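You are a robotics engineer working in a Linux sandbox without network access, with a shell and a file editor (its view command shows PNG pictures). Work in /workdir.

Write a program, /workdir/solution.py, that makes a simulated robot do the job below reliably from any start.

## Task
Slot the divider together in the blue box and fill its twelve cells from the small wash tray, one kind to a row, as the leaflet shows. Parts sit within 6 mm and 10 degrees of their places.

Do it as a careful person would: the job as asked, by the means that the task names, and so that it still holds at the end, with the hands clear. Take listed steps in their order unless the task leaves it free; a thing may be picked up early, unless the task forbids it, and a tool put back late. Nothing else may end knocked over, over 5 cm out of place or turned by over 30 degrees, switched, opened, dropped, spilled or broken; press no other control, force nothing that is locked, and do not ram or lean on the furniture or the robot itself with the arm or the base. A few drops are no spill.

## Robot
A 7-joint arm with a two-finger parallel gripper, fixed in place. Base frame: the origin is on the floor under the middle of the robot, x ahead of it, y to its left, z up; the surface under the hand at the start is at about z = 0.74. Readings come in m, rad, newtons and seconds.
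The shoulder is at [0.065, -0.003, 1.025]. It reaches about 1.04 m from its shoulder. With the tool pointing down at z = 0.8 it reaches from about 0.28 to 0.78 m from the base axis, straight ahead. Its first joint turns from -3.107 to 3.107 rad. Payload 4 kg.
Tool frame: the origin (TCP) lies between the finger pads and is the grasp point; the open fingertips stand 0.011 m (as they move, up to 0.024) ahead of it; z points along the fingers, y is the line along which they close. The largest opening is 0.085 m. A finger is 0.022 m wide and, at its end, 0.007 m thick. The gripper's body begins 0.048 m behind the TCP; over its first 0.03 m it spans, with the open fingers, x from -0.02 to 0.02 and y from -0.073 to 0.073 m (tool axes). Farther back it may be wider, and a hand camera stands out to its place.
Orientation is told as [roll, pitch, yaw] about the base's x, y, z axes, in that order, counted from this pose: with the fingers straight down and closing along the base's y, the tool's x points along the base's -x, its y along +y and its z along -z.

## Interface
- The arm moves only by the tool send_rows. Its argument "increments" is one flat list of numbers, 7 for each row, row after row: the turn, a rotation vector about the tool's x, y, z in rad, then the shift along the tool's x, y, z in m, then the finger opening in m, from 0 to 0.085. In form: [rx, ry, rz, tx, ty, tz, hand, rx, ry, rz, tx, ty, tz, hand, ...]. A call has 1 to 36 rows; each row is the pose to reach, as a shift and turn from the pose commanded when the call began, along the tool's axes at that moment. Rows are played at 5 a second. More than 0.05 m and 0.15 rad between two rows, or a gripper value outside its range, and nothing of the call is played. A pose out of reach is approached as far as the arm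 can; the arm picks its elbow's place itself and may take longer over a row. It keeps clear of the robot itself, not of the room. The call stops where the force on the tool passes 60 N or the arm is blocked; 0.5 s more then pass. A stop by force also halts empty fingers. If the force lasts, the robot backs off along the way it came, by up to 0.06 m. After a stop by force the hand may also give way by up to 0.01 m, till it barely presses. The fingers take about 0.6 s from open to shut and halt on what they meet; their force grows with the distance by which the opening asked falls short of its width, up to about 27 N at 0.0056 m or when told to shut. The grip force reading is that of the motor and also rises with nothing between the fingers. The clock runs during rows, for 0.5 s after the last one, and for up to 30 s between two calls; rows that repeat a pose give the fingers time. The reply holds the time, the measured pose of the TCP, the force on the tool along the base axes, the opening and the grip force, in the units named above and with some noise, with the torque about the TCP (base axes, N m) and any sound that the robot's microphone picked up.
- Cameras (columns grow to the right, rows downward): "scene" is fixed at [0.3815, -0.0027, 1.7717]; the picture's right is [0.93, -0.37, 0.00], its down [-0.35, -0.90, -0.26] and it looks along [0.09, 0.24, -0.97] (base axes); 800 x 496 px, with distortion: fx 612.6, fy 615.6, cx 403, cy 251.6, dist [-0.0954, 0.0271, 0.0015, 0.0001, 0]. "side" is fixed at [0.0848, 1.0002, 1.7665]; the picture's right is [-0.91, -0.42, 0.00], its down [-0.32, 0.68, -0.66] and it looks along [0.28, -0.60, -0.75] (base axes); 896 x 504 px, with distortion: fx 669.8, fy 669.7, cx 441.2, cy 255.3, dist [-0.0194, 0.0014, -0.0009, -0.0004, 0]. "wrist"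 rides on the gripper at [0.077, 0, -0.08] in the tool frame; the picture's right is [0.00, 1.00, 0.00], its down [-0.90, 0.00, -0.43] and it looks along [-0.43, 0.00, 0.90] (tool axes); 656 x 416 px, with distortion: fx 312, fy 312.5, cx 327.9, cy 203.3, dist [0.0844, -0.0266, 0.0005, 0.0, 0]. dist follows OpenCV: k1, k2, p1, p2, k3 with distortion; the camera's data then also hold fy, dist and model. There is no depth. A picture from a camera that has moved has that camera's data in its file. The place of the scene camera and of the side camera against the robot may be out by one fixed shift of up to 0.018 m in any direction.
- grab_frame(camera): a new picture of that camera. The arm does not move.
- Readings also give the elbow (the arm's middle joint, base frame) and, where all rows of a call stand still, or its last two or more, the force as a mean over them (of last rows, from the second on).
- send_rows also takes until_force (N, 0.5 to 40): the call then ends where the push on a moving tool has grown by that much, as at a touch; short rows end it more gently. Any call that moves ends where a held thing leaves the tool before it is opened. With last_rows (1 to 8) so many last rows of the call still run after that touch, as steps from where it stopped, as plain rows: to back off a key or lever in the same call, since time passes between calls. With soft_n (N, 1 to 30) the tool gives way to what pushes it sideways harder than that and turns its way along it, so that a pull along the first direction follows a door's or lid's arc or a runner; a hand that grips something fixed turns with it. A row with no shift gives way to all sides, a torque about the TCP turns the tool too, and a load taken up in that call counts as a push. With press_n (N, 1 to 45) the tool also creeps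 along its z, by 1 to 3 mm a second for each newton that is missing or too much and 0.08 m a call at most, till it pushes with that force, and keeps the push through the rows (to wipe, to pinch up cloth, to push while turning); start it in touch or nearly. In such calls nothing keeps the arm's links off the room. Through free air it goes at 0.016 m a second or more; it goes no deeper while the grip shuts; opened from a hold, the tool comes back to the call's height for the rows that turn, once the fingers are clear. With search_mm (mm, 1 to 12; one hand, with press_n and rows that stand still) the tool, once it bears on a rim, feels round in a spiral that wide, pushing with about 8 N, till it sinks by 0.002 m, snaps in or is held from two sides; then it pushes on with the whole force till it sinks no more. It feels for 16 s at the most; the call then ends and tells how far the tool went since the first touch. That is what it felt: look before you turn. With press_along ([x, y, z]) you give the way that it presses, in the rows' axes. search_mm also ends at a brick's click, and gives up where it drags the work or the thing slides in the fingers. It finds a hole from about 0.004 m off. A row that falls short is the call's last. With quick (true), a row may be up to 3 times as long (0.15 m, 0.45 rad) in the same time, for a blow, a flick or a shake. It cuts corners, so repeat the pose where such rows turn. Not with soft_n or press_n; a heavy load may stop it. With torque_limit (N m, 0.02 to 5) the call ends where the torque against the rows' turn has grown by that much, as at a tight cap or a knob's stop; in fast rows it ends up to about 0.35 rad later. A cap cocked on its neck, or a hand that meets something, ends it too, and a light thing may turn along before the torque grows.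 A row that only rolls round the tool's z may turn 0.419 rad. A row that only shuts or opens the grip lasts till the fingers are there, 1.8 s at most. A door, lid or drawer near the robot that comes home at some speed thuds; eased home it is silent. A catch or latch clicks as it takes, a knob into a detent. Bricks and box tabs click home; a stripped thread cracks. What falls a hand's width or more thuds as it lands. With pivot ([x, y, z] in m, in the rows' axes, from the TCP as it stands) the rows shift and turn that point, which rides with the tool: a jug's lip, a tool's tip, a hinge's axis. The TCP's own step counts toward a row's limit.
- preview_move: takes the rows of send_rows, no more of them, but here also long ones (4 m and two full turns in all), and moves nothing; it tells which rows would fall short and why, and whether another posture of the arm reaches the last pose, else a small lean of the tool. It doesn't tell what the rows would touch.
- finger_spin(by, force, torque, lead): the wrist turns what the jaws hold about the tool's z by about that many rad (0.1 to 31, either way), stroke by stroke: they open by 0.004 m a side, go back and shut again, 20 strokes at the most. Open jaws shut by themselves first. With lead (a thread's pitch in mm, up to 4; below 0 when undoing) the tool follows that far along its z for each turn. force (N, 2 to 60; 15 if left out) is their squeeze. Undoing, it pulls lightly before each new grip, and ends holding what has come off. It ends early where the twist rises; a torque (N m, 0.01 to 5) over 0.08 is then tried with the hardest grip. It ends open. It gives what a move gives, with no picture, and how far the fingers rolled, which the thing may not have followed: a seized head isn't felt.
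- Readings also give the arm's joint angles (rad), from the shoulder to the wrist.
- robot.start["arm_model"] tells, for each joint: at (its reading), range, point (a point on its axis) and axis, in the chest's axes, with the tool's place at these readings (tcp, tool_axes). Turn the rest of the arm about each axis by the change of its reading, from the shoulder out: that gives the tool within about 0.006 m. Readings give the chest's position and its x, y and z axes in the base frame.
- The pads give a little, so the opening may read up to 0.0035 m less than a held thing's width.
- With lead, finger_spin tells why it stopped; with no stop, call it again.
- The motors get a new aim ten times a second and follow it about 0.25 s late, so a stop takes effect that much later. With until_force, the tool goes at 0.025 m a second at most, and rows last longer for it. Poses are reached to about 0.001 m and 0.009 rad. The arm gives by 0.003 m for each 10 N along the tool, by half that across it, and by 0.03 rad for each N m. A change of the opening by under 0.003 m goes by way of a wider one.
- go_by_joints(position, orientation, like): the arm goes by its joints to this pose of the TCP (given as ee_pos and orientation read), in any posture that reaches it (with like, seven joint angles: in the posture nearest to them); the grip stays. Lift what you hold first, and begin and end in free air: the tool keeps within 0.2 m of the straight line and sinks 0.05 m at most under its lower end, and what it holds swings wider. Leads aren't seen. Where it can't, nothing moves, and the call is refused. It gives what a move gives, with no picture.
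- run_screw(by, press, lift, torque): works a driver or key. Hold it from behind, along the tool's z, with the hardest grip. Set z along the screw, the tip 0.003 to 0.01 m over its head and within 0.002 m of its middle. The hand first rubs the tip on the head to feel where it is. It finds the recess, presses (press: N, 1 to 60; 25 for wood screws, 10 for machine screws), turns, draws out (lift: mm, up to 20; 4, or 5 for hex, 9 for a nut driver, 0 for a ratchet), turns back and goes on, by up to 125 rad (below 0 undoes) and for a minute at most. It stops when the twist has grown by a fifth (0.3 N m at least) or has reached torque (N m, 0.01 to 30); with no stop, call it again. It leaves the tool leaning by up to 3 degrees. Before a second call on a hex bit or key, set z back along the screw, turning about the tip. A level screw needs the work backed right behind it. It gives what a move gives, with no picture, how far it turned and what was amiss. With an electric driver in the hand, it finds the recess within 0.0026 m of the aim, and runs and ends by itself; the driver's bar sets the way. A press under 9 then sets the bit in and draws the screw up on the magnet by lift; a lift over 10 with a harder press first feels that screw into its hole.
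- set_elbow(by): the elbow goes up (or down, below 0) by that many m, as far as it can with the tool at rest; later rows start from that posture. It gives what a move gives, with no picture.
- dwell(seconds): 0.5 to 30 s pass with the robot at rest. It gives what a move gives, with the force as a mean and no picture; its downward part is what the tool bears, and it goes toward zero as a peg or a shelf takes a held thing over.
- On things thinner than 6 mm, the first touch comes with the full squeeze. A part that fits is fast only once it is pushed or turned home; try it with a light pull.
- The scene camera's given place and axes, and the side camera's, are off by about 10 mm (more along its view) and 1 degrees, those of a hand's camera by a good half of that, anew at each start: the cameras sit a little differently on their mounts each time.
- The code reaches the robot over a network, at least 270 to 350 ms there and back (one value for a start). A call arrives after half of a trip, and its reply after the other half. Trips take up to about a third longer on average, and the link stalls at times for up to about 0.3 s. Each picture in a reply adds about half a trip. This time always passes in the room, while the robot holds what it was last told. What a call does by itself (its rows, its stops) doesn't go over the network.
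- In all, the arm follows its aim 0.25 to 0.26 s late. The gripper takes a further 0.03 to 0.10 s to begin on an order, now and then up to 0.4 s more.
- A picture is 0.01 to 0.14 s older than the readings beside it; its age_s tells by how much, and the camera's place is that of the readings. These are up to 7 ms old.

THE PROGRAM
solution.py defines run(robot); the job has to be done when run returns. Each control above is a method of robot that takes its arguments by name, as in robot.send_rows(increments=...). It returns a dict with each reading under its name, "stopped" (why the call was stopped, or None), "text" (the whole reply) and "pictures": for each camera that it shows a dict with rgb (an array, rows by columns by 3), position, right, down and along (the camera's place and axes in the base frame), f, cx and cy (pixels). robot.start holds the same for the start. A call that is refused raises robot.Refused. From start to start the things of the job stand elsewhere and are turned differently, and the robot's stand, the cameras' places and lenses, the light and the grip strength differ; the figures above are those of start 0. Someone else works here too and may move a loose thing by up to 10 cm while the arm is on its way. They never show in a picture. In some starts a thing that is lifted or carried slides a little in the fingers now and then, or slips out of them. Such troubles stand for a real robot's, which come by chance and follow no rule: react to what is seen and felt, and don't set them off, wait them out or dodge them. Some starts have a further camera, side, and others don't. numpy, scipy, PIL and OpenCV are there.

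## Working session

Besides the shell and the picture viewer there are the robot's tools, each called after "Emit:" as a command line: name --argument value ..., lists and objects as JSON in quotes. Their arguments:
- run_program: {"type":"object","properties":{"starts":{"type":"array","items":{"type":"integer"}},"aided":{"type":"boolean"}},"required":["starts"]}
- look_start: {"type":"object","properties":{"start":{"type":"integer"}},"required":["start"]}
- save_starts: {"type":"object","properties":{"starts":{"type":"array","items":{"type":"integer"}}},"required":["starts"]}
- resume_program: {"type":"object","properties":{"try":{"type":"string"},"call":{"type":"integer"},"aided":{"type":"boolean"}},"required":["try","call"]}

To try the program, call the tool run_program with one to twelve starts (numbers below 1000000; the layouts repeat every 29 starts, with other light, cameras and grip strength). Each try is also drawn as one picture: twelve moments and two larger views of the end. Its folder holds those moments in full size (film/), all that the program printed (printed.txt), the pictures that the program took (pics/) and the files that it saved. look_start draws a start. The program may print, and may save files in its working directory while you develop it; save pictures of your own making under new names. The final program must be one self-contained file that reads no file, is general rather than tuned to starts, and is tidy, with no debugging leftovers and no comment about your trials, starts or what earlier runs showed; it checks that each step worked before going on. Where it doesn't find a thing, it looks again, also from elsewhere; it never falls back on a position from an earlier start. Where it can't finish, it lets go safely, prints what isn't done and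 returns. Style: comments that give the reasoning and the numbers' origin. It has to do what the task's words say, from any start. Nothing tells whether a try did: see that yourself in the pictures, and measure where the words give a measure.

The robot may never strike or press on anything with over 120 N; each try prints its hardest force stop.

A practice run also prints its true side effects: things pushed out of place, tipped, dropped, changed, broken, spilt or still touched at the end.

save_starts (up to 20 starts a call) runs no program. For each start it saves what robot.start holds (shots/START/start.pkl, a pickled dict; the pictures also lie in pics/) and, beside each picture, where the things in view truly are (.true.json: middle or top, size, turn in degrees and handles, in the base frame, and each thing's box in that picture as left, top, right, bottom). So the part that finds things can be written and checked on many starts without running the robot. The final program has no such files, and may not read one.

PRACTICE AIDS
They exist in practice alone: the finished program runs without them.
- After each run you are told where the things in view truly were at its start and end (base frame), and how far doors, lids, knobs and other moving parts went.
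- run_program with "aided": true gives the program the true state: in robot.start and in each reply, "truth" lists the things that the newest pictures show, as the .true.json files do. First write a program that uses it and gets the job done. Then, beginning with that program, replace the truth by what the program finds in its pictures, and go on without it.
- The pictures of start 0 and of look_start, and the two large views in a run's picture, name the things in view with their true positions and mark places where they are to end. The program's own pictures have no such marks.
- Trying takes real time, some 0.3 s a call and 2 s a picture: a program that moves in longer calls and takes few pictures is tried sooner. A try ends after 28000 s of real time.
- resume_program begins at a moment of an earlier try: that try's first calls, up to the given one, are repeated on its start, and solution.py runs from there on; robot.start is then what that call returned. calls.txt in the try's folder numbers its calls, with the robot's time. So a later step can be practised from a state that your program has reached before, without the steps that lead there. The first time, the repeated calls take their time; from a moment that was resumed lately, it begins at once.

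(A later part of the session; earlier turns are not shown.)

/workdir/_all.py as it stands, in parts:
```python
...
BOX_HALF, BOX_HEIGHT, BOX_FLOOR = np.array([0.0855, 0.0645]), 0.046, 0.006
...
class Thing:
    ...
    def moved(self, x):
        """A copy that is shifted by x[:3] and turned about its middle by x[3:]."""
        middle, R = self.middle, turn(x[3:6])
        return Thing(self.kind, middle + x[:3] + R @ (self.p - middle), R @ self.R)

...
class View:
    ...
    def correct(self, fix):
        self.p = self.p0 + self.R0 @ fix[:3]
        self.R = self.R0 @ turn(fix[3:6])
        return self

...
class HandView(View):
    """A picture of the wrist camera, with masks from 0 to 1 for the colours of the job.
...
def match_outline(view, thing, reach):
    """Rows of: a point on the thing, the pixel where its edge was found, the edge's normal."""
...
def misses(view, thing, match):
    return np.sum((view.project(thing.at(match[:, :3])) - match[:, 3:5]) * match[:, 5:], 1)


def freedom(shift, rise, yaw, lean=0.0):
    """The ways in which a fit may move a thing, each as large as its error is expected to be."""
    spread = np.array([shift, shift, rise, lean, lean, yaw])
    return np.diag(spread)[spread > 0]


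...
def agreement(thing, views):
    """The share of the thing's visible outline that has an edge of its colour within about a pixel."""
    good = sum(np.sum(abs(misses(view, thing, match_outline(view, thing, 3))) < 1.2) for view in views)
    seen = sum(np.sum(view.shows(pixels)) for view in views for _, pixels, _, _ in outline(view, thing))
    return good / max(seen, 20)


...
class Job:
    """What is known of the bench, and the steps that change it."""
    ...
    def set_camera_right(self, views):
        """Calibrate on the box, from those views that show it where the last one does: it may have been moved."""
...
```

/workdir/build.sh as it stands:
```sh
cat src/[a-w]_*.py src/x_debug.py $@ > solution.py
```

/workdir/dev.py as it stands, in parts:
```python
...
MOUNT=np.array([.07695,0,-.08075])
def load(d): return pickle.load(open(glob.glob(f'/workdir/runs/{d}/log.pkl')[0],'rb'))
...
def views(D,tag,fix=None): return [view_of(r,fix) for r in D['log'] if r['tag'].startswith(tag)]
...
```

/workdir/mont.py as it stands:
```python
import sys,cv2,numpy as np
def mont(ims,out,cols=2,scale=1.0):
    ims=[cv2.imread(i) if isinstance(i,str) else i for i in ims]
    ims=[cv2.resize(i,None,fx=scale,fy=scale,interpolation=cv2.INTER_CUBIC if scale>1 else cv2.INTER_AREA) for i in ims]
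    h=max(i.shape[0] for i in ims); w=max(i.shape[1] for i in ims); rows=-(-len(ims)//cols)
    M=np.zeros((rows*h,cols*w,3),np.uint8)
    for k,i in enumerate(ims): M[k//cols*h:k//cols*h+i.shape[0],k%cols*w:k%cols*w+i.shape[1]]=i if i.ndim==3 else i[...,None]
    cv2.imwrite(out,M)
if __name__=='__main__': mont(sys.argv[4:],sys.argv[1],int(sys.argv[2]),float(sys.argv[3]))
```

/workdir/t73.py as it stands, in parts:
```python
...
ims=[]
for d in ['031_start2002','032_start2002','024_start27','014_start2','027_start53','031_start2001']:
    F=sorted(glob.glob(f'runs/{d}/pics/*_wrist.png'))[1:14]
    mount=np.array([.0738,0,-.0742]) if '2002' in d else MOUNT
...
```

View /workdir/v/t.png

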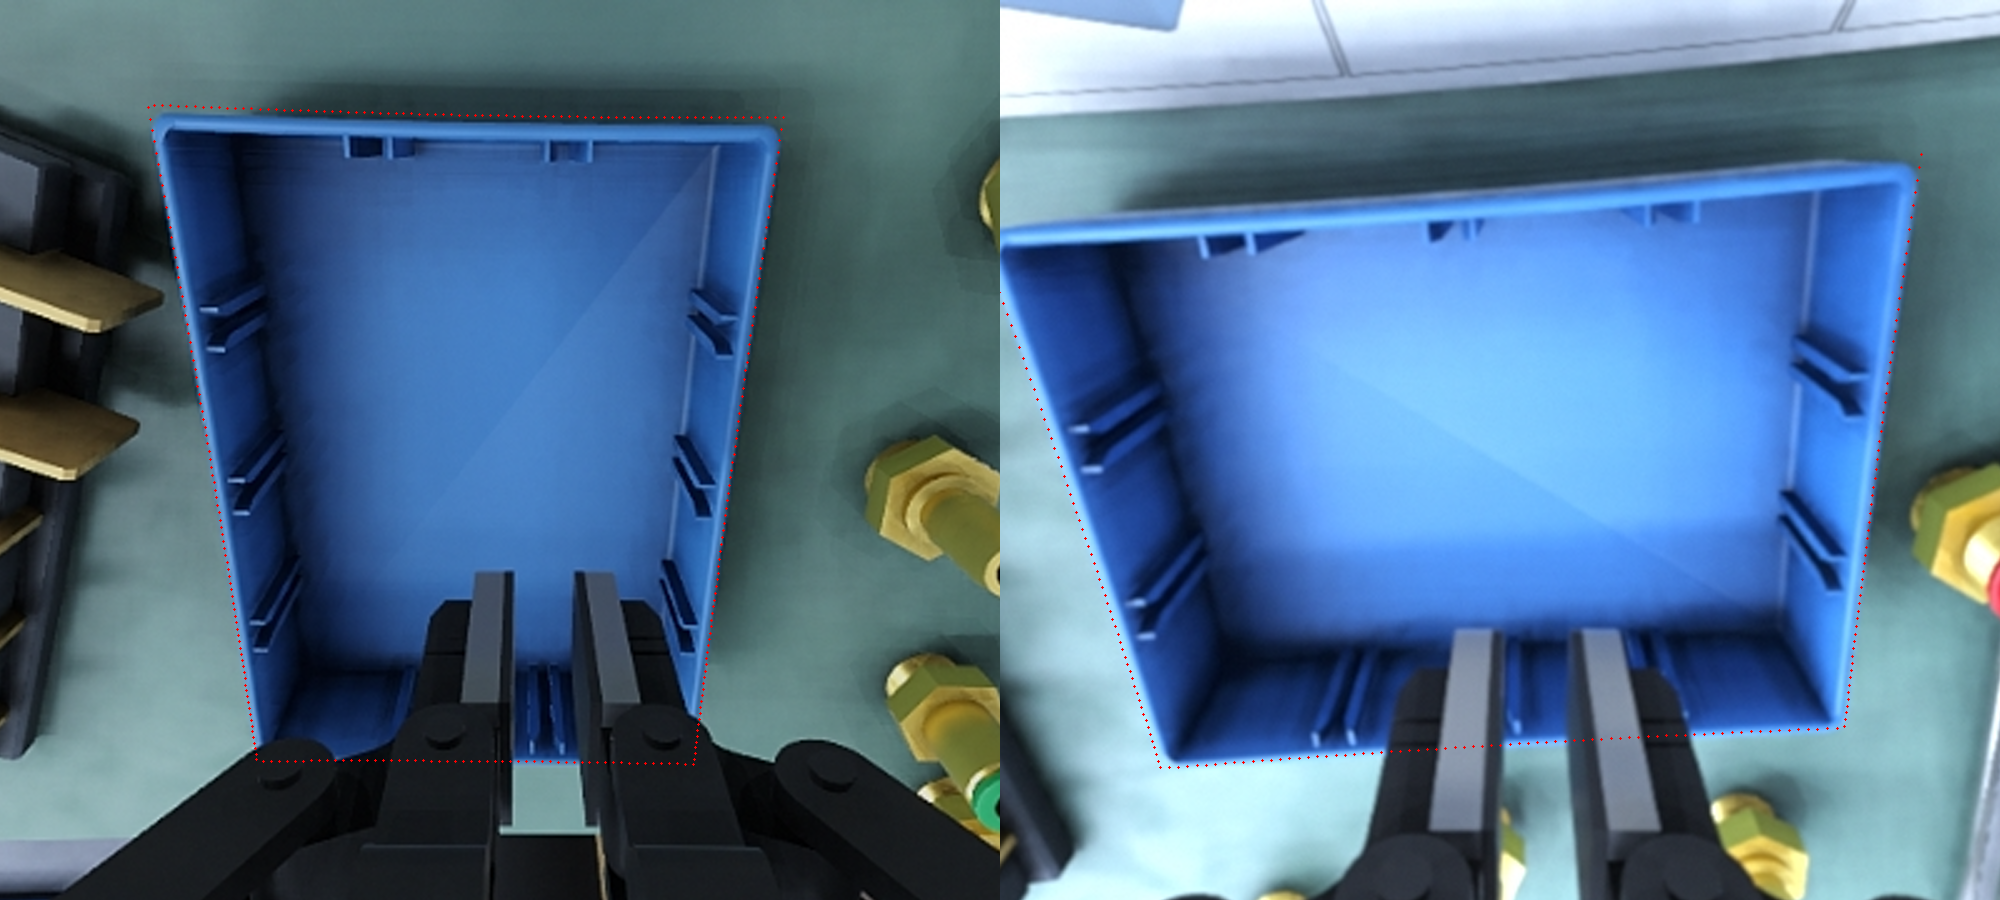

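```bash
cd /workdir && cat > t74.py <<'E'
from dev import *
import os
from PIL import Image
def pic(f):
    j=json.load(open(f[:-4]+'.json')); j['rgb']=np.array(Image.open(f).convert('RGB')); return j
def cal2(box, views, fs, extra):
    x = np.zeros(9+len(extra)); free = freedom(0.01, 0, 0.01); f0=views[0].focal.copy(); c0=views[0].centre.copy()
    def put(v,x):
        e=dict(zip(extra,x[9:])); v.focal=f0*(1+.01*e.get('f',0)); v.centre=c0+[e.get('cx',0),e.get('cy',0)]; return v.correct(x[3:9]*.01)
    for reach in (20, 10, 6, 5, 5):
        matches = [match_outline(put(view,x), box.moved(x[:3] @ free), reach) for view in views]
        def residuals(x):
            guess = box.moved(x[:3] @ free)
            return np.concatenate([misses(put(v,x), guess, m) for v, m in zip(views, matches)])
        x = least_squares(residuals, x, loss="cauchy", f_scale=max(reach / 8,fs), ftol=1e-5).x
    r=residuals(x); b=box.moved(x[:3] @ free)
    print('  fs',fs,extra,'box',b.p[:2]*1e3,'fix',x[3:9]*10,x[9:],'rms %.2f'%np.sqrt(np.mean(np.minimum(r*r,9))))
    for v in views:
        m=match_outline(v,b,5); e=misses(v,b,m); s=[]
        for ax in (0,1):
            for sg in (-1,1):
                k=abs(m[:,ax]-sg*BOX_HALF[ax])<1e-5; s.append(f"{np.median(e[k]):5.1f}" if k.sum()>5 else '     ')
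        print('     [',*s,end=']')
    print()
    for v in views: v.focal=f0; v.centre=c0
for d in ['031_start2002','024_start27','014_start2','031_start2001']:
    F=sorted(glob.glob(f'runs/{d}/pics/*_wrist.png'))[1:14]
    mount=np.array([.0738,0,-.0742]) if '2002' in d else MOUNT
    V=[HandView(pic(f),np.zeros(6),mount,0.01) for f in F]
    j=Job.__new__(Job); j.done=set(); j.box=None
    any(map(j.note_box,reversed(V[:10]))); j.set_camera_right(V)
    S=[v for v in V if agreement(j.box,[v])>.5]
    print(d)
    cal2(j.box,S,.4,[]); cal2(j.box,S,2,[]); cal2(j.box,S,2,['f']); cal2(j.box,S,2,['f','cx','cy'])
E
./py t74.py
```

```text
031_start2002
  fs 0.4 [] box [453.31 477.86] fix [ -3.25   3.55 -20.06  -9.87  -3.71  -0.01] [] rms 0.29
     [  -0.2  -0.1  -0.2  -0.1]     [         0.1   0.0      ]     [        -0.2  -1.1      ]     [        -0.2  -0.3      ]     [   0.1  -0.4        -0.2]     [         0.1        -0.0]     [         0.0            ]     [  -0.1  -0.2        -0.2]     [   0.0   0.1        -0.1]     [         0.1   0.1   0.0]     [  -0.0   0.0  -0.3      ]
  fs 2 [] box [453.31 477.86] fix [ -3.2    3.6  -20.06  -9.69  -3.88  -0.07] [] rms 0.29
     [  -0.1  -0.1  -0.2  -0.1]     [         0.1   0.1      ]     [        -0.3  -1.0      ]     [        -0.2  -0.2      ]     [   0.1  -0.4        -0.2]     [         0.1        -0.1]     [         0.0            ]     [  -0.1  -0.2        -0.2]     [   0.0   0.1        -0.1]     [         0.2   0.1   0.0]     [  -0.0   0.0  -0.3      ]
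  fs 2 ['f'] box [453.31 477.88] fix [ -3.14   3.78 -20.79  -9.21  -4.11  -0.09] [0.26] rms 0.27
     [  -0.1  -0.1  -0.1  -0.1]     [         0.2   0.2      ]     [        -0.2  -0.6      ]     [        -0.2  -0.1      ]     [   0.1  -0.4        -0.1]     [         0.2        -0.0]     [         0.1            ]     [  -0.0  -0.2        -0.0]     [  -0.1  -0.0        -0.1]     [         0.0  -0.1  -0.1]     [  -0.1   0.0  -0.3      ]
  fs 2 ['f', 'cx', 'cy'] box [453.32 477.88] fix [ -3.18   3.55 -20.4   -7.49  -4.37  -0.17] [ 0.15 -0.15 -0.89] rms 0.25
     [  -0.2   0.0  -0.1  -0.2]     [         0.1   0.1      ]     [        -0.1  -0.2      ]     [        -0.1  -0.1      ]     [   0.0  -0.3        -0.1]     [         0.1        -0.1]     [        -0.0            ]     [  -0.1  -0.1         0.1]     [  -0.0   0.1        -0.1]     [        -0.1  -0.0  -0.0]     [  -0.1   0.0  -0.4      ]
024_start27
  fs 0.4 [] box [447.55 394.05] fix [-3.26 -0.91 12.72 -2.    5.41  0.39] [] rms 0.65
     [         0.3         0.3]     [                    -0.3]     [         0.2  -0.4  -0.4]     [  -0.6   0.0  -0.4  -0.3]     [  -0.3  -0.2            ]     [   0.1              -0.0]     [               0.0      ]     [               0.1      ]     [  -1.1         0.1  -0.0]     [   2.4  -0.3   0.4      ]     [        -0.1  -0.2  -0.1]
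  fs 2 [] box [447.73 393.88] fix [-3.52 -1.03 12.32 -2.59  6.25  0.95] [] rms 0.56
     [         0.4         0.4]     [                    -0.5]     [        -0.1  -0.6  -0.3]     [  -0.8   0.1  -0.5  -0.4]     [  -0.5  -0.2            ]     [  -0.2              -0.1]     [              -0.0      ]     [               0.1      ]     [  -1.6        -0.0  -0.3]     [   1.5   0.0   0.3      ]     [        -0.1  -0.3  -0.2]
  fs 2 ['f'] box [447.69 393.87] fix [-3.66 -1.56 10.8  -3.81  6.53  0.64] [0.56] rms 0.51
     [         0.6         0.5]     [                    -0.4]     [         0.2  -0.4  -0.4]     [  -0.7   0.2  -0.4  -0.3]     [  -0.2  -0.1            ]     [   0.2               0.1]     [               0.1      ]     [               0.2      ]     [  -1.4        -0.1  -0.5]     [   0.9  -0.2   0.6      ]     [         0.1  -0.4  -0.1]
  fs 2 ['f', 'cx', 'cy'] box [447.65 394.03] fix [-4.35 -1.41 10.47 -0.72  3.73 -0.11] [ 0.75 -1.96 -0.76] rms 0.46
     [         0.1         0.6]     [                    -0.1]     [         0.5  -0.2  -0.3]     [  -0.4  -0.1  -0.1  -0.5]     [  -0.2  -0.5            ]     [   0.1               0.1]     [              -0.1      ]     [              -0.0      ]     [  -1.0        -0.1  -0.5]     [   0.7  -0.0   0.5      ]     [         0.2  -0.3  -0.1]
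014_start2
  fs 0.4 [] box [469.84 443.35] fix [ 0.28  6.59  3.22 -7.27  4.17  5.65] [] rms 0.43
     [         0.3        -0.0]     [                    -0.6]     [         0.2  -0.5  -0.3]     [  -0.6  -0.1  -0.6  -0.2]     [  -0.4  -0.1            ]     [   0.1                  ]     [  -0.3               0.0]     [  -0.1         0.1      ]     [   0.6        -0.1  -0.5]     [  -0.7   0.7  -0.0  -0.0]     [   0.8   0.1  -0.8      ]     [        -0.7  -0.2  -0.1]
  fs 2 [] box [469.87 443.3 ] fix [ 0.19  6.33  3.09 -7.97  4.42  5.64] [] rms 0.42
     [         0.3        -0.1]     [                    -0.7]     [         0.0  -0.5  -0.3]     [  -0.6  -0.1  -0.6  -0.2]     [  -0.5  -0.0            ]     [   0.2                  ]     [  -0.4              -0.0]     [  -0.2         0.1      ]     [   0.5        -0.1  -0.5]     [  -0.7   0.4  -0.0  -0.1]     [   0.7   0.1  -0.7      ]     [        -0.7  -0.2  -0.2]
  fs 2 ['f'] box [469.84 443.28] fix [ 0.17  6.03  2.16 -8.67  4.36  5.53] [0.31] rms 0.42
     [         0.5        -0.0]     [                    -0.6]     [         0.3  -0.4  -0.3]     [  -0.6  -0.0  -0.5  -0.2]     [  -0.4   0.0            ]     [   0.3                  ]     [  -0.3               0.0]     [  -0.2         0.1      ]     [   0.6        -0.0  -0.5]     [  -0.6        -0.1  -0.2]     [   0.4  -0.1  -0.6      ]     [        -0.6  -0.3  -0.2]
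  fs 2 ['f', 'cx', 'cy'] box [469.8  443.36] fix [-0.53  5.28  1.61 -7.21  2.65  5.15] [ 0.52 -1.52 -1.11] rms 0.36
     [         0.2         0.1]     [                    -0.5]     [         0.5  -0.3  -0.3]     [  -0.2  -0.3  -0.3  -0.3]     [  -0.2  -0.3            ]     [  -0.1                  ]     [  -0.2               0.0]     [   0.0        -0.0      ]     [   0.6        -0.2  -0.5]     [  -0.1        -0.1  -0.1]     [   0.2   0.1  -0.2      ]     [        -0.5  -0.3  -0.2]
031_start2001
  fs 0.4 [] box [471.41 244.43] fix [-2.52  4.12 -7.48 -7.44 -6.56  9.04] [] rms 0.31
     [         0.1  -0.1  -0.2]     [                     0.2]     [              -0.7      ]     [        -0.0  -0.1  -0.3]     [  -0.3   0.1  -0.3  -0.1]     [  -0.3   0.0        -0.1]     [  -0.1               0.1]     [  -0.0        -0.1  -0.2]     [   0.1                  ]     [   0.8         0.1      ]     [  -0.2        -0.0  -0.0]     [   0.3  -0.0  -0.7      ]     [        -0.1  -0.0  -0.0]
  fs 2 [] box [471.41 244.43] fix [-2.5   4.13 -7.51 -7.41 -6.6   9.06] [] rms 0.31
     [         0.1  -0.1  -0.3]     [                     0.1]     [              -0.7      ]     [        -0.0  -0.1  -0.4]     [  -0.3   0.1  -0.3  -0.1]     [  -0.3   0.0        -0.1]     [  -0.1               0.0]     [  -0.0        -0.1  -0.2]     [   0.1                  ]     [   0.7         0.1      ]     [  -0.2        -0.0  -0.0]     [   0.3  -0.0  -0.7      ]     [        -0.1  -0.0  -0.0]
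  fs 2 ['f'] box [471.41 244.42] fix [-2.54  4.07 -7.76 -7.5  -6.55  9.1 ] [0.08] rms 0.32
     [         0.1  -0.1  -0.3]     [                     0.2]     [              -0.7      ]     [         0.0  -0.1  -0.4]     [  -0.3   0.1  -0.3  -0.1]     [  -0.3   0.0        -0.1]     [  -0.1               0.1]     [  -0.0        -0.1  -0.2]     [   0.1                  ]     [   0.7         0.1      ]     [  -0.2        -0.0  -0.1]     [   0.2  -0.1  -0.7      ]     [        -0.1  -0.1  -0.0]
  fs 2 ['f', 'cx', 'cy'] box [471.38 244.39] fix [-3.38  3.09 -8.52 -7.21 -7.15  8.93] [ 0.29 -1.1  -1.01] rms 0.27
     [         0.0  -0.2  -0.1]     [                     0.2]     [              -0.4      ]     [         0.0  -0.1  -0.3]     [  -0.1  -0.1  -0.2  -0.2]     [  -0.1  -0.2        -0.1]     [  -0.2              -0.0]     [  -0.0        -0.2  -0.1]     [   0.2                  ]     [   0.3        -0.0      ]     [   0.1        -0.1  -0.1]     [  -0.0  -0.0  -0.1      ]     [        -0.0  -0.1  -0.1]
```

```bash
cd /workdir && ls && ls src && grep -n "def calibrate" -A45 src/e_things.py
```

```text
_all.py
ana.py
ba0.py
ba1.py
ba4.pkl
build.sh
cases.pkl
dev.py
drop.sh
e1.py
e2.py
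e3.py
e4.py
e5.py
e6.py
e7.py
ed.py
ends.py
final.sh
fix4.pkl
go.sh
lg.sh
lib0.py
lint.py
mont.py
obs.pkl
old
p.py
pics
py
reg
reg.py
runs
sh_.sh
shots
solution.py
src
start0
store.pkl
sumup.py
t1.py
t10.py
t11.py
t12.py
t13.py
t14.py
t15.py
t16.py
t17.py
t18.py
t19.py
t2.py
t20.py
t21.py
t22.py
t23.py
t3.py
t30.py
t31.py
t32.py
t33.py
t34.py
t35.py
t36.py
t37.py
t38.py
t4.py
t5.py
t50.py
t51.py
t52.py
t53.py
t54.py
t55.py
t56.py
t57.py
t58.py
t59.py
t6.py
t60.py
t61.py
t62.py
t63.py
t64.py
t65.py
t66.py
t67.py
t68.py
t69.py
t7.py
t70.py
t71.py
t72.py
t73.py
t74.py
t8.py
t9.py
v
a_geom.py
b_arm.py
c_move.py
d_edges.py
e_things.py
f_find.py
g_plan.py
h_job.py
x_collect.py
x_debug.py
x_drop.py
x_exp.py
x_fast.py
x_go.py
x_proto.py
x_put.py
x_res.py
96:def calibrate(box, views):
97-    """Fit the box and the camera's mount together: only with the right mount do views from all sides agree."""
98-    x = np.zeros(9)  # in units of 10 mm and 10 mrad
99-    free = freedom(0.01, 0, 0.01)
100-    for reach in (20, 10, 4, 3):  # a mount that is off by 6 mm and 0.6 degrees shifts near edges by 10 to 15 pixels
101-        matches = [match_outline(view.correct(x[3:] * 0.01), box.moved(x[:3] @ free), reach) for view in views]
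102-
103-        def residuals(x):
104-            guess = box.moved(x[:3] @ free)
105-            return np.concatenate([misses(v.correct(x[3:] * 0.01), guess, m) for v, m in zip(views, matches)])
106-        x = least_squares(residuals, x, loss="cauchy", f_scale=reach / 8, ftol=1e-5).x
107-    return box.moved(x[:3] @ free), x[3:] * 0.01
108-
109-
110-def agreement(thing, views):
111-    """The share of the thing's visible outline that has an edge of its colour within about a pixel."""
112-    good = sum(np.sum(abs(misses(view, thing, match_outline(view, thing, 3))) < 1.2) for view in views)
113-    seen = sum(np.sum(view.shows(pixels)) for view in views for _, pixels, _, _ in outline(view, thing))
114-    return good / max(seen, 20)
115-
116-
117-def overlap(thing, views):
118-    """Let the open pixels under the thing vote: its own colour for it, bench against it, another part's neither.
119-
120-    Returns the sum of the votes, weighed by area in mm2, and their mean. Bench counts for less against a strip,
121-    which has notches and may be half hidden by the rack.
122-    """
123-    total = area = 0.0
124-    for view in views:
125-        pieces = sorted(SHAPES[thing.kind], key=lambda shape: -np.linalg.norm(thing.at(shape[0].mean(0)) - view.p))
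126-        hulls = [view.project(thing.at(corners)) for corners, _ in pieces]
127-        low, high = (np.clip(end(np.vstack(hulls), 0) + margin, 0, [view.width, view.height]).astype(int)
128-                     for end, margin in ((np.min, -1), (np.max, 2)))
129-        if (high - low).min() < 2:
130-            continue
131-        window = np.s_[low[1]:high[1], low[0]:high[0]]
132-        label = np.zeros((high - low)[::-1], np.uint8)
133-        for k, hull in enumerate(hulls):
134-            fill_hull(label, hull - low, k + 1)
135-        weight = view.open[window] * (1000 * np.linalg.norm(thing.p - view.p) / view.focal[0]) ** 2
136-        for k, (_, colour) in enumerate(pieces):
137-            vote = view.part[window] + getattr(view, colour)[window] - (0.6 if thing.is_strip else 1.1)
138-            total += np.sum((weight * vote)[label == k + 1])
139-        area += np.sum(weight[label > 0])
140-    return total, total / max(area, 500)
141-
```

```bash
cd /workdir && cat t72.py && grep -n "calibrate\|mask_fingers" -n src/*.py
```

```text
from dev import *
import os
from PIL import Image
from multiprocessing import Pool
def pic(f):
    j=json.load(open(f[:-4]+'.json')); j['rgb']=np.array(Image.open(f).convert('RGB')); return j
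def cal(P,mount):
    V=[HandView(p,np.zeros(6),mount,0.01) for p in P]
    j=Job.__new__(Job); j.done=set(); j.box=None
    if not any(map(j.note_box,reversed(V[:10]))): raise Trouble('not in sight')
    j.set_camera_right(V); return j,V
def one(d):
    F=sorted(glob.glob(f'{d}/pics/*_wrist.png'))[1:14]; P=[pic(f) for f in F]
    mount=np.array([.0738,0,-.0742]) if '2002' in d else MOUNT
    j,V=cal(P,mount); rng=np.random.default_rng(int(d[-4:])); out=[f"{d} {j.fix*1e3} {np.array([agreement(j.box,[v]) for v in V[10:]])}"]
    for k in range(5):
        e=rng.choice([-1,1],6)*[.008,.008,.022,.018,.018,.018]
        Q=[]
        for p,v in zip(P,V):
            R0=v.R@turn(-e[3:]); q=dict(p); q['position']=v.p-R0@e[:3]; q['right'],q['down'],q['along']=R0.T; Q.append(q)
        m=(Q[0]['position']-V[0].tool[0])@(View(Q[0]).R0@CAMERA_AXES.T)
        try: i,W=cal(Q,m); out.append(f"  {np.abs(i.fix-e)[:3].max()*1e3:.1f}/{np.abs(i.fix-e)[3:].max()*1e3:.1f}")
        except Trouble as t: out.append(f"  FAIL {t} {e*1e3}")
    return ''.join(out)
with Pool(2) as p:
    for r in p.imap(one,sorted(glob.glob('runs/031_*'))): print(r)
src/d_edges.py:237:        self.mask_fingers()
src/d_edges.py:254:    def mask_fingers(self):
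src/e_things.py:96:def calibrate(box, views):
src/h_job.py:172:        box, fix = calibrate(self.box, steady)
src/h_job.py:174:            view.correct(fix).mask_fingers()
src/x_proto.py:49:    box,fix=calibrate(from_truth(truth(0)),V); say('fix',fix*1e3,box.p*1e3,len(log[-1]['truth']))
```

```bash
cd /workdir && sed -n 1,330p src/h_job.py
```

```text
# ======================================================================================================================
# The job
# ======================================================================================================================

# Where the camera looks down on the bench: (x, y, the hand's yaw in degrees) in the bench's frame. From 0.42 m a
# picture covers 0.85 x 0.55 m, so all that is in reach is seen from several sides; the varied yaws bring out the
# error of the camera's mount.
SURVEY = [(-0.55, 0.15, -130), (-0.72, 0.04, -90), (-0.9, 0.2, -70), (-0.66, 0.2, -90), (-0.42, 0.2, -50),
          (-0.38, 0.04, -90), (-0.16, 0.02, -90), (-0.2, 0.16, -110), (-0.14, 0.36, -90), (-0.16, 0.32, -45)]
SURVEY_HEIGHT = 0.42
PATIENCE = 24  # steps without a new part in place; freeing, raising and regripping a fallen part may take half that


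class Job:
    """What is known of the bench, and the steps that change it."""

    def __init__(self, robot):
        self.robot, self.arm = robot, Arm(robot)
        self.fix = np.zeros(6)  # sets the wrist camera's mount right
        self.mounts = []  # that camera's given place in the tool frame, once for each picture
        self.bench = self.box = self.clutter = None
        self.boards, self.parts, self.done = [], [], set()  # leaflets, loose parts, filled places
        self.held = self.source = None  # what the hand holds, and where that was taken
        self.bumps = []  # obstacles that were felt but not seen
        self.effort = 0
        self.random = np.random.default_rng(0)

    # ---- What is known -----------------------------------------------------------------------------------------------

    def known_parts(self, without=None):
        """The loose and the seated parts, but for one part or place."""
        return ([part for part in self.parts if part is not without]
                + [seat(self.box, place) for place in self.done if place != without])

    def planner(self, part=None):
        """A planner for moving about, or for handling the given part."""
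        solids, bench = room_solids(self.bench), self.bench
        if not self.boards:  # until it is seen, the leaflet may be anywhere along the back
            solids.append(Solid(bench.at([-1, 0.45, 0]), bench.R, [0.85, 0.13, 0.27]))
        if not self.clutter:  # and parts may be anywhere at all
            solids.append(Solid(bench.at([-1, BENCH_DEPTH / 2, 0]), bench.R, [1, BENCH_DEPTH / 2, TALLEST]))
        for thing in self.boards + ([self.box, *self.known_parts(part)] if self.clutter else []):
            solids += thing.solids()
        if part:
            solids += self.bumps
            if part.lean > FALLEN and part.middle[2] < BENCH_Z + 0.027:  # the tips will go lower than a tray's rim
                solids.append(self.clutter.rims)
        return Planner(bench, solids, self.clutter)

    def screen(self, views, without=None):
        """Tell the views what may hide the box, part or place that is looked for."""
        things = [thing for thing in [self.box, *self.known_parts(without)] if thing is not without]
        for view in views:
            view.screens = [solid for thing in things for solid in thing.solids()]

    # ---- Moving and looking ------------------------------------------------------------------------------------------

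    def route_to(self, pose, opening=None):
        return self.planner().route(self.arm.aim, pose, max(self.arm.width, opening or 0), self.held)

    def follow(self, path, opening=None):
        try:
            self.arm.move(path, opening)
        finally:
            self.check_hold()
        self.arm.tidy_elbow()

    def travel(self, pose, opening=None):
        self.follow(self.route_to(pose, opening), opening)

    def overhead(self, x, y, angle):
        return self.bench.at([x, y, 0]), SURVEY_HEIGHT, -UP, self.bench.yaw + angle * DEG

    def home(self):
        """A pose high over the middle of the work."""
        return self.planner().viewpoint(*self.overhead(*SURVEY[0]), self.arm.width)

    def reset_posture(self):
        """A move by joints may stray by 0.2 m, so first get that far from the side wall, and above the leaflet."""
        x, y, z = self.bench.local(self.arm.p)
        self.arm.play(between(self.arm.aim, (self.bench.at([min(x, -0.25), y, max(z, 0.33)]), self.arm.R)))
        self.arm.by_joints(*self.home())

    def picture(self):
        """A view from here. The camera's given place on the hand is averaged over the noise of the arm's readings."""
        picture = self.robot.grab_frame(camera="wrist")["pictures"]["wrist"]
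        record(self, picture)  #DBG
        self.mounts.append((picture["position"] - self.arm.p) @ self.arm.R)
        return HandView(picture, self.fix, np.median(self.mounts, axis=0), self.arm.width)

    def look(self, wishes):
        """Take a picture for each (target, distance, direction, yaw) that the hand can get near to."""
        views = []
        for wish in wishes:
            try:
                path = self.route_to(self.planner().viewpoint(*wish, self.arm.width, self.held))
            except Trouble:
                say('   no look:', traceback.format_exc().splitlines()[-1])  #DBG
                continue
            self.follow(path)
            views.append(self.picture())
        return views

    def look_round(self, target, distances):
        """Three views, 24 degrees off the vertical: from the right, from behind and from the left."""
        yaws = bearing(target) + np.array([80, 180, 280]) * DEG
        views = self.look([(target, distance, unit(0.45 * heading(yaw) - UP), yaw)
                           for distance, yaw in zip(distances, yaws)])
        if len(views) < 2:
            raise Trouble("there is no room for a close look")
        return views

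    def look_at(self, target, distance, R):
        """One view with the hand turned like R. The target is put above the picture's middle, clear of the fingers."""
        _, down, along = (R @ CAMERA_AXES).T
        return self.look([(target + 0.24 * distance * down, distance, along, yaw_and_tilt(R)[0])])

    # ---- Surveying ---------------------------------------------------------------------------------------------------

    def begin(self):
        """Find the bench with a fixed camera, and take the posture that the plans count on."""
        for camera in [name for name in ("scene", "scene", "side") if name in self.robot.start["pictures"]]:
            self.bench = find_bench(View(self.robot.grab_frame(camera=camera)["pictures"][camera]))
            if self.bench:
                self.arm.rest(0.01)
                self.reset_posture()
                return
        raise Trouble("the bench is not in sight")

    def survey(self):
        """Look over the whole bench and find everything anew. A later survey looks from other places."""
        first = self.clutter is None
        spots = SURVEY
        if self.effort or not first:
            spots = SURVEY + self.random.uniform(-1, 1, np.shape(SURVEY)) * [0.04, 0.04, 30]
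        self.arm.rest(0.01)  # nearly shut fingers hide the least
        views = self.look([self.overhead(*spot) for spot in spots])
        if len(views) < 3:
            raise Trouble("too little of the bench was seen")
        if first:
            self.map_room(views)
        if not any(map(self.note_box, reversed(views))) and first:  # a filled box may show too little blue
            raise Trouble("the blue box is not in sight")
        if first:
            close = self.look_round(self.box.at(0.03 * UP), (0.22, 0.2, 0.28))
            self.set_camera_right(views + close)
            self.map_room(views)
        else:
            close = self.box_views()
        self.box = refine(self.box, close, freedom(0.005, 0, 0.05), (6, 3))
        say('box', self.box.p * 1e3, self.box.yaw / DEG, 'fix', self.fix * 1e3, np.array([agreement(self.box, [v]) for v in close]))  #DBG
        if min(agreement(self.box, [view]) for view in close) < 0.45:  # it was moved between two of these views
            raise Trouble("the pictures of the box disagree")
        self.parts = []
        self.review(close)
        self.take_stock(views + close)

    def map_room(self, views):
        self.bench = refine(self.bench, views, freedom(0.02, 0, 0.03), (30, 12, 4))
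        self.boards = find_boards(self.bench, views)

    def set_camera_right(self, views):
        """Calibrate on the box, from those views that show it where the last one does: it may have been moved."""
        any(map(self.note_box, reversed(views)))
        spots = {view: spot_box(view, self.box) for view in views}
        steady = [view for view, spot in spots.items()
                  if spot is not None and np.linalg.norm(spot[:2] - self.box.p[:2]) < 0.045]
        if len(steady) < 4:
            raise Trouble("too few pictures show the box in one place")
        box, fix = calibrate(self.box, steady)
        for view in views:
            view.correct(fix).mask_fingers()
        # A view that cuts the box off may show none of its rim, so a quarter of the views need not agree.
        if sum(agreement(box, [view]) > 0.6 for view in steady) < max(4, 0.75 * len(steady)):
            raise Trouble("the pictures of the box disagree")
        self.box, self.fix = box, fix

    def take_stock(self, views):
        """Find the loose parts and the clutter. A part that is found in its place counts as done."""
        self.screen(views)
        vacant = [seat(self.box, place) for place in PLACES if place not in self.done]
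        for part in find_parts(self.bench, views, self.boards, self.box, self.known_parts(), vacant):
            places = [place for place in PLACES if sits_at(part, seat(self.box, place))]
            self.done.update(places)
            if not places:
                self.parts.append(part)
        self.clutter = Clutter(self.bench, views, [self.box, *self.known_parts()])
        say('SURVEY done', len(self.done), 'parts', dict(collections.Counter(p.kind for p in self.parts)), [(p.kind, round(p.lean / DEG)) for p in self.parts if p.lean > .05])  #DBG

    # ---- Watching the box --------------------------------------------------------------------------------------------

    def note_box(self, view):
        """Find the box in a view. Both its long sides look alike: the far one is made its back, and stays so."""
        spot = spot_box(view, self.box)
        if spot is None:
            return False
        like = self.box.yaw if self.done else bearing(spot) - np.pi / 2
        box = Thing("box", [*spot[:2], BENCH_Z], about_z(like + wrap(spot[2] - like, np.pi)))
        self.box = refine(box, [view], freedom(0.005, 0, 0.05), (12, 6, 3))
        return True

    def track_box(self, R):
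        """Measure the box, and a held part, from close by. The box is light, and others may move it too.

        With the hand turned as it will be when it goes in, the errors of arm and camera largely cancel.
        """
        for _ in range(3):
            for view in self.look_at(self.box.at(BOX_HEIGHT * UP), 0.23, R):
                if self.held:
                    self.measure_hold(view)
                self.screen([view], self.box)
                box = refine(self.box, [view], freedom(0.003, 0, 0.02), (7, 4, 3))
                say('   box', self.box.local(box.p) * 1e3, wrap(box.yaw - self.box.yaw) / DEG, agreement(box, [view]), against(self, box))  #DBG
                if agreement(box, [view]) > 0.75:  # a box that slid along two of its sides still fits by half
                    self.box = box
                    return view
            self.find_box_again()
        raise Trouble("the box cannot be made out")

    def find_box_again(self):
        for swing in (-90, -130, -50):
            R = tool_axes(self.bench.yaw + swing * DEG, [0, 0.25, 0])
            if any(map(self.note_box, self.look_at(self.box.middle, SURVEY_HEIGHT, R))):
                return
        raise Trouble("the box is not where it was")

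    def box_views(self):
        return [self.track_box(tool_axes(self.bench.yaw + swing * DEG)) for swing in (-160, -90, -20)]

    def is_seated(self, place, views):
        """Do the views show the right part in this place? Shade and brass neighbours take away many of its edges."""
        goal = seat(self.box, place)
        self.screen(views, place)
        if goal.is_strip:  # its slots leave a strip next to no play
            part = sharpen(goal, views, freedom(0.0005, 0, 0.005), (3,))
        else:
            part = sharpen(goal, views, freedom(0.002, 0, 0.02), (6, 4, 3))
        say('   seated?', place, goal.local(part.p) * 1e3, wrap(part.yaw - goal.yaw) / DEG, agreement(part, views), against(self, part))  #DBG
        return agreement(part, views) > 0.35 and sits_at(part, goal)

    def review(self, views):
        """Strike off the places that are not rightly filled; true if there are none. Fittings hide the strips."""
        filling = any(place[0] in PROFILES for place in self.done)
        in_sight = [place for place in self.done if (place[0] in PROFILES) == filling]
        amiss = {place for place in in_sight if not self.is_seated(place, views)}
        self.done -= amiss
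        return not amiss

    def check_box(self):
        if not self.review(self.box_views()):
            raise Trouble("a part does not sit as it should")

    # ---- Taking a part -----------------------------------------------------------------------------------------------

    def inspect(self, part):
        """Measure a part that leans or lies from close by and from three sides: its height is unknown too."""
        views = self.look_round(part.middle, [0.19] * 3)
        self.screen(views, part)
        explain(views, self.known_parts(part))
        fit = sharpen(part, views, freedom(0.003, 0.003, 0.05, 0.05), (10, 6, 3))
        if agreement(fit, views) < 0.7:  # it may have rolled or tipped since it was last seen
            other = fit_fallen([part] + any_way_up([part.kind], part.middle), views)
            fit = other if agreement(other, views) > agreement(fit, views) + 0.08 else fit
        fit = at_rest(by_notches(fit, views) if fit.is_strip else fit)
        say('   inspect', fit.p, fit.lean / DEG, agreement(fit, views), overlap(fit, views)[1], against(self, fit))  #DBG
        if agreement(fit, views) < 0.4:
            raise Trouble(f"a {part.kind} is not where it was")
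        part.p, part.R = fit.p, fit.R

    def locate(self, part, views):
        """A last look before the grip: the part may have been moved while the arm was on its way."""
        self.screen(views, part)
        explain(views, self.known_parts(part))
        if part.is_strip:
            fit = fit_standing([Thing(kind, part.p, part.R) for kind in STRIP_HALF], views)
        else:
            fit = refine(part, views, freedom(0.003, 0, 0.01), (10, 5, 3))
            fit = turn_to_hex(fit, views, 10) if part.lean < 5 * DEG else fit
        say('   above', part.local(fit.p) * 1e3, wrap(fit.yaw - part.yaw) / DEG, agreement(fit, views), overlap(fit, views)[1], against(self, fit))  #DBG
        if fit.kind != part.kind or not is_there(fit, views, 0.42):
            raise Trouble(f"a {part.kind} is not where it was")
        part.p, part.R = fit.p, fit.R

    def reach_for(self, part, held, opening):
        """Bring the open fingers down around the part. Returns the pose that was aimed at."""
        arm, above = self.arm, backed_off(held.closing(part)[0], lift_for(part))
        if part.is_strip and part.lean < 3 * DEG:  # from straight above a strip is a mere line, so look from its sides
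            views = [view for roll in (-14, 14)
                     for view in self.look_at(part.middle, 0.26, turn(roll * DEG * part.R[:, 0]) @ above[1])]
            self.locate(part, views or [self.picture()])
        self.travel(above, opening)
        if not part.is_strip:
            self.locate(part, [self.picture()])
        pose, _ = held.closing(part)
        arm.move(between(arm.aim, backed_off(pose, 0.04), 0.02))
        arrived = arm.settle(pose) or arm.settle(pose)  # a graze stops the hand once, an obstacle twice
        if not arrived and np.linalg.norm(arm.p - pose[0]) > 0.004:
            tips = [arm.p + arm.R @ [0, side * (opening / 2 + 0.005), tip_ahead(opening)] for side in (-1, 1)]
            self.bumps += [Solid(tip, arm.R, [0.008, 0.002, 0.001]) for tip in tips]
            arm.creep(backed_off(pose, 0.04), 12)
            raise Trouble(f"the fingers met something beside a {part.kind}")
        return pose

    def pick(self, part, held, opening):
        """Grip the part, check by the opening that it is held, and lift it clear."""
        arm, pose = self.arm, self.reach_for(part, held, opening)
        if held.sweep:  # the hand's rows run one behind the fingers', which start later
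            poses, gaps = zip(*(held.closing(part, share) for share in np.repeat(np.linspace(0, 1, 8), 2)))
            arm.play([pose, *poses[:-1]], gaps)
            pose = arm.aim
        elif held.width == STRIP_HEIGHT:  # a flat strip is only 3 mm high: feel for what it lies on
            arm.rest(held.width + 0.006)
            arm.creep(raised(pose, -0.003), 2, 0.001)
        arm.rest(0.0)
        if not 0.4 * held.width < arm.width < held.width + 0.003:
            arm.rest(opening)
            arm.creep(backed_off(pose, 0.04), 12)
            raise Trouble(f"the fingers missed a {part.kind}")
        self.parts.remove(part)
        self.bumps = []
        held.p += [1, 0, 1] * ((pose[0] - arm.p) @ arm.R)  # the hand's miss stays in the grip, but for along the jaws
        self.held, self.source = held, held.carried(arm.p, arm.R)
        arm.creep(backed_off(arm.aim, 0.025), 12)  # slowly until it is out of its slot or pocket
        self.check_hold()
        self.follow(arm.way_up(lift_for(held.carried(*arm.aim))))

    def check_hold(self):
        """The pads give a little, but by more than half a part's width only when it is gone."""
```

```bash
cd /workdir && python - <<'E'
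import re
p='src/e_things.py'; s=open(p).read()
old="    for reach in (20, 10, 4, 3):  # a mount that is off by 6 mm and 0.6 degrees shifts near edges by 10 to 15 pixels\n"
new="    # A mount that is off by 6 mm and 0.6 degrees shifts near edges by 10 to 15 pixels. The search narrows gently,\n    # so that it does not lose the edges that are still a few pixels away.\n    for reach in (20, 10, 7, 5, 4, 3):\n"
assert old in s
open(p,'w').write(s.replace(old,new))
E
sh build.sh && time ./py t72.py
```

```text
runs/031_start2001 [-2.56  4.13 -7.43 -7.37 -6.4   9.05] [0.96 0.97 0.97]  0.9/2.4  1.8/2.6  0.2/0.6  0.5/1.1  FAIL too few pictures show the box in one place [  8.  -8. -22.  18. -18. -18.]
runs/031_start2002 [ -3.68   5.64 -19.59  -4.85  -3.42   0.02] [0.95 0.62 0.92]  0.3/0.8  0.4/1.2  0.8/2.0  0.7/1.6  1.5/2.7
runs/031_start2003 [ 2.59 -0.09  3.23 -5.44  1.69  0.9 ] [0.96 0.95 0.98]  0.3/0.8  0.7/1.3  0.2/0.8  FAIL the pictures of the box disagree [ -8.   8.  22. -18. -18. -18.]  0.3/0.8
runs/031_start2004 [-1.45  3.45 -2.76 -1.03 10.87  2.33] [0.97 0.97 0.96]  0.8/1.8  0.5/2.3  0.5/2.3  0.4/1.2  0.1/0.4
runs/031_start2005 [-2.31 -1.64 -7.82  1.4   4.22  1.06] [0.95 0.97 0.96]  0.1/0.3  1.8/3.2  1.4/2.8  0.9/2.3  FAIL the pictures of the box disagree [  8.   8. -22.  18.  18.  18.]
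runs/031_start2006 [ 3.06  0.98 -7.41  2.85 -8.41 -6.18] [0.98 0.96 0.97]  0.0/0.2  0.5/1.3  0.5/1.3  0.0/0.2  0.8/1.9
runs/031_start2007 [ 5.86 -6.96  2.32  9.29 -6.47 -2.85] [0.98 0.97 0.98]  1.0/2.2  1.0/2.2  1.0/2.2  1.2/2.3  0.2/0.6
runs/031_start2008 [-1.17  2.26  4.08 -1.08 -1.59 -0.25] [0.97 0.96 0.97]  0.0/0.1  1.1/2.4  1.2/2.4  0.3/1.1  0.6/1.9
runs/031_start2009 [ 3.89 -7.22 -3.63  7.49 -3.14 -4.08] [0.98 0.96 0.95]  0.1/0.3  0.7/1.2  0.2/0.6  1.1/2.4  1.1/2.5
runs/031_start2010 [ 3.59  9.17 -8.02  3.7   9.62  1.36] [0.97 0.97 0.98]  FAIL too few pictures show the box in one place [  8.  -8.  22.  18.  18. -18.]  1.0/4.0  0.4/1.6  1.5/3.3  1.5/3.0
real	0m13.902s
user	0m24.289s
sys	0m2.262s
```

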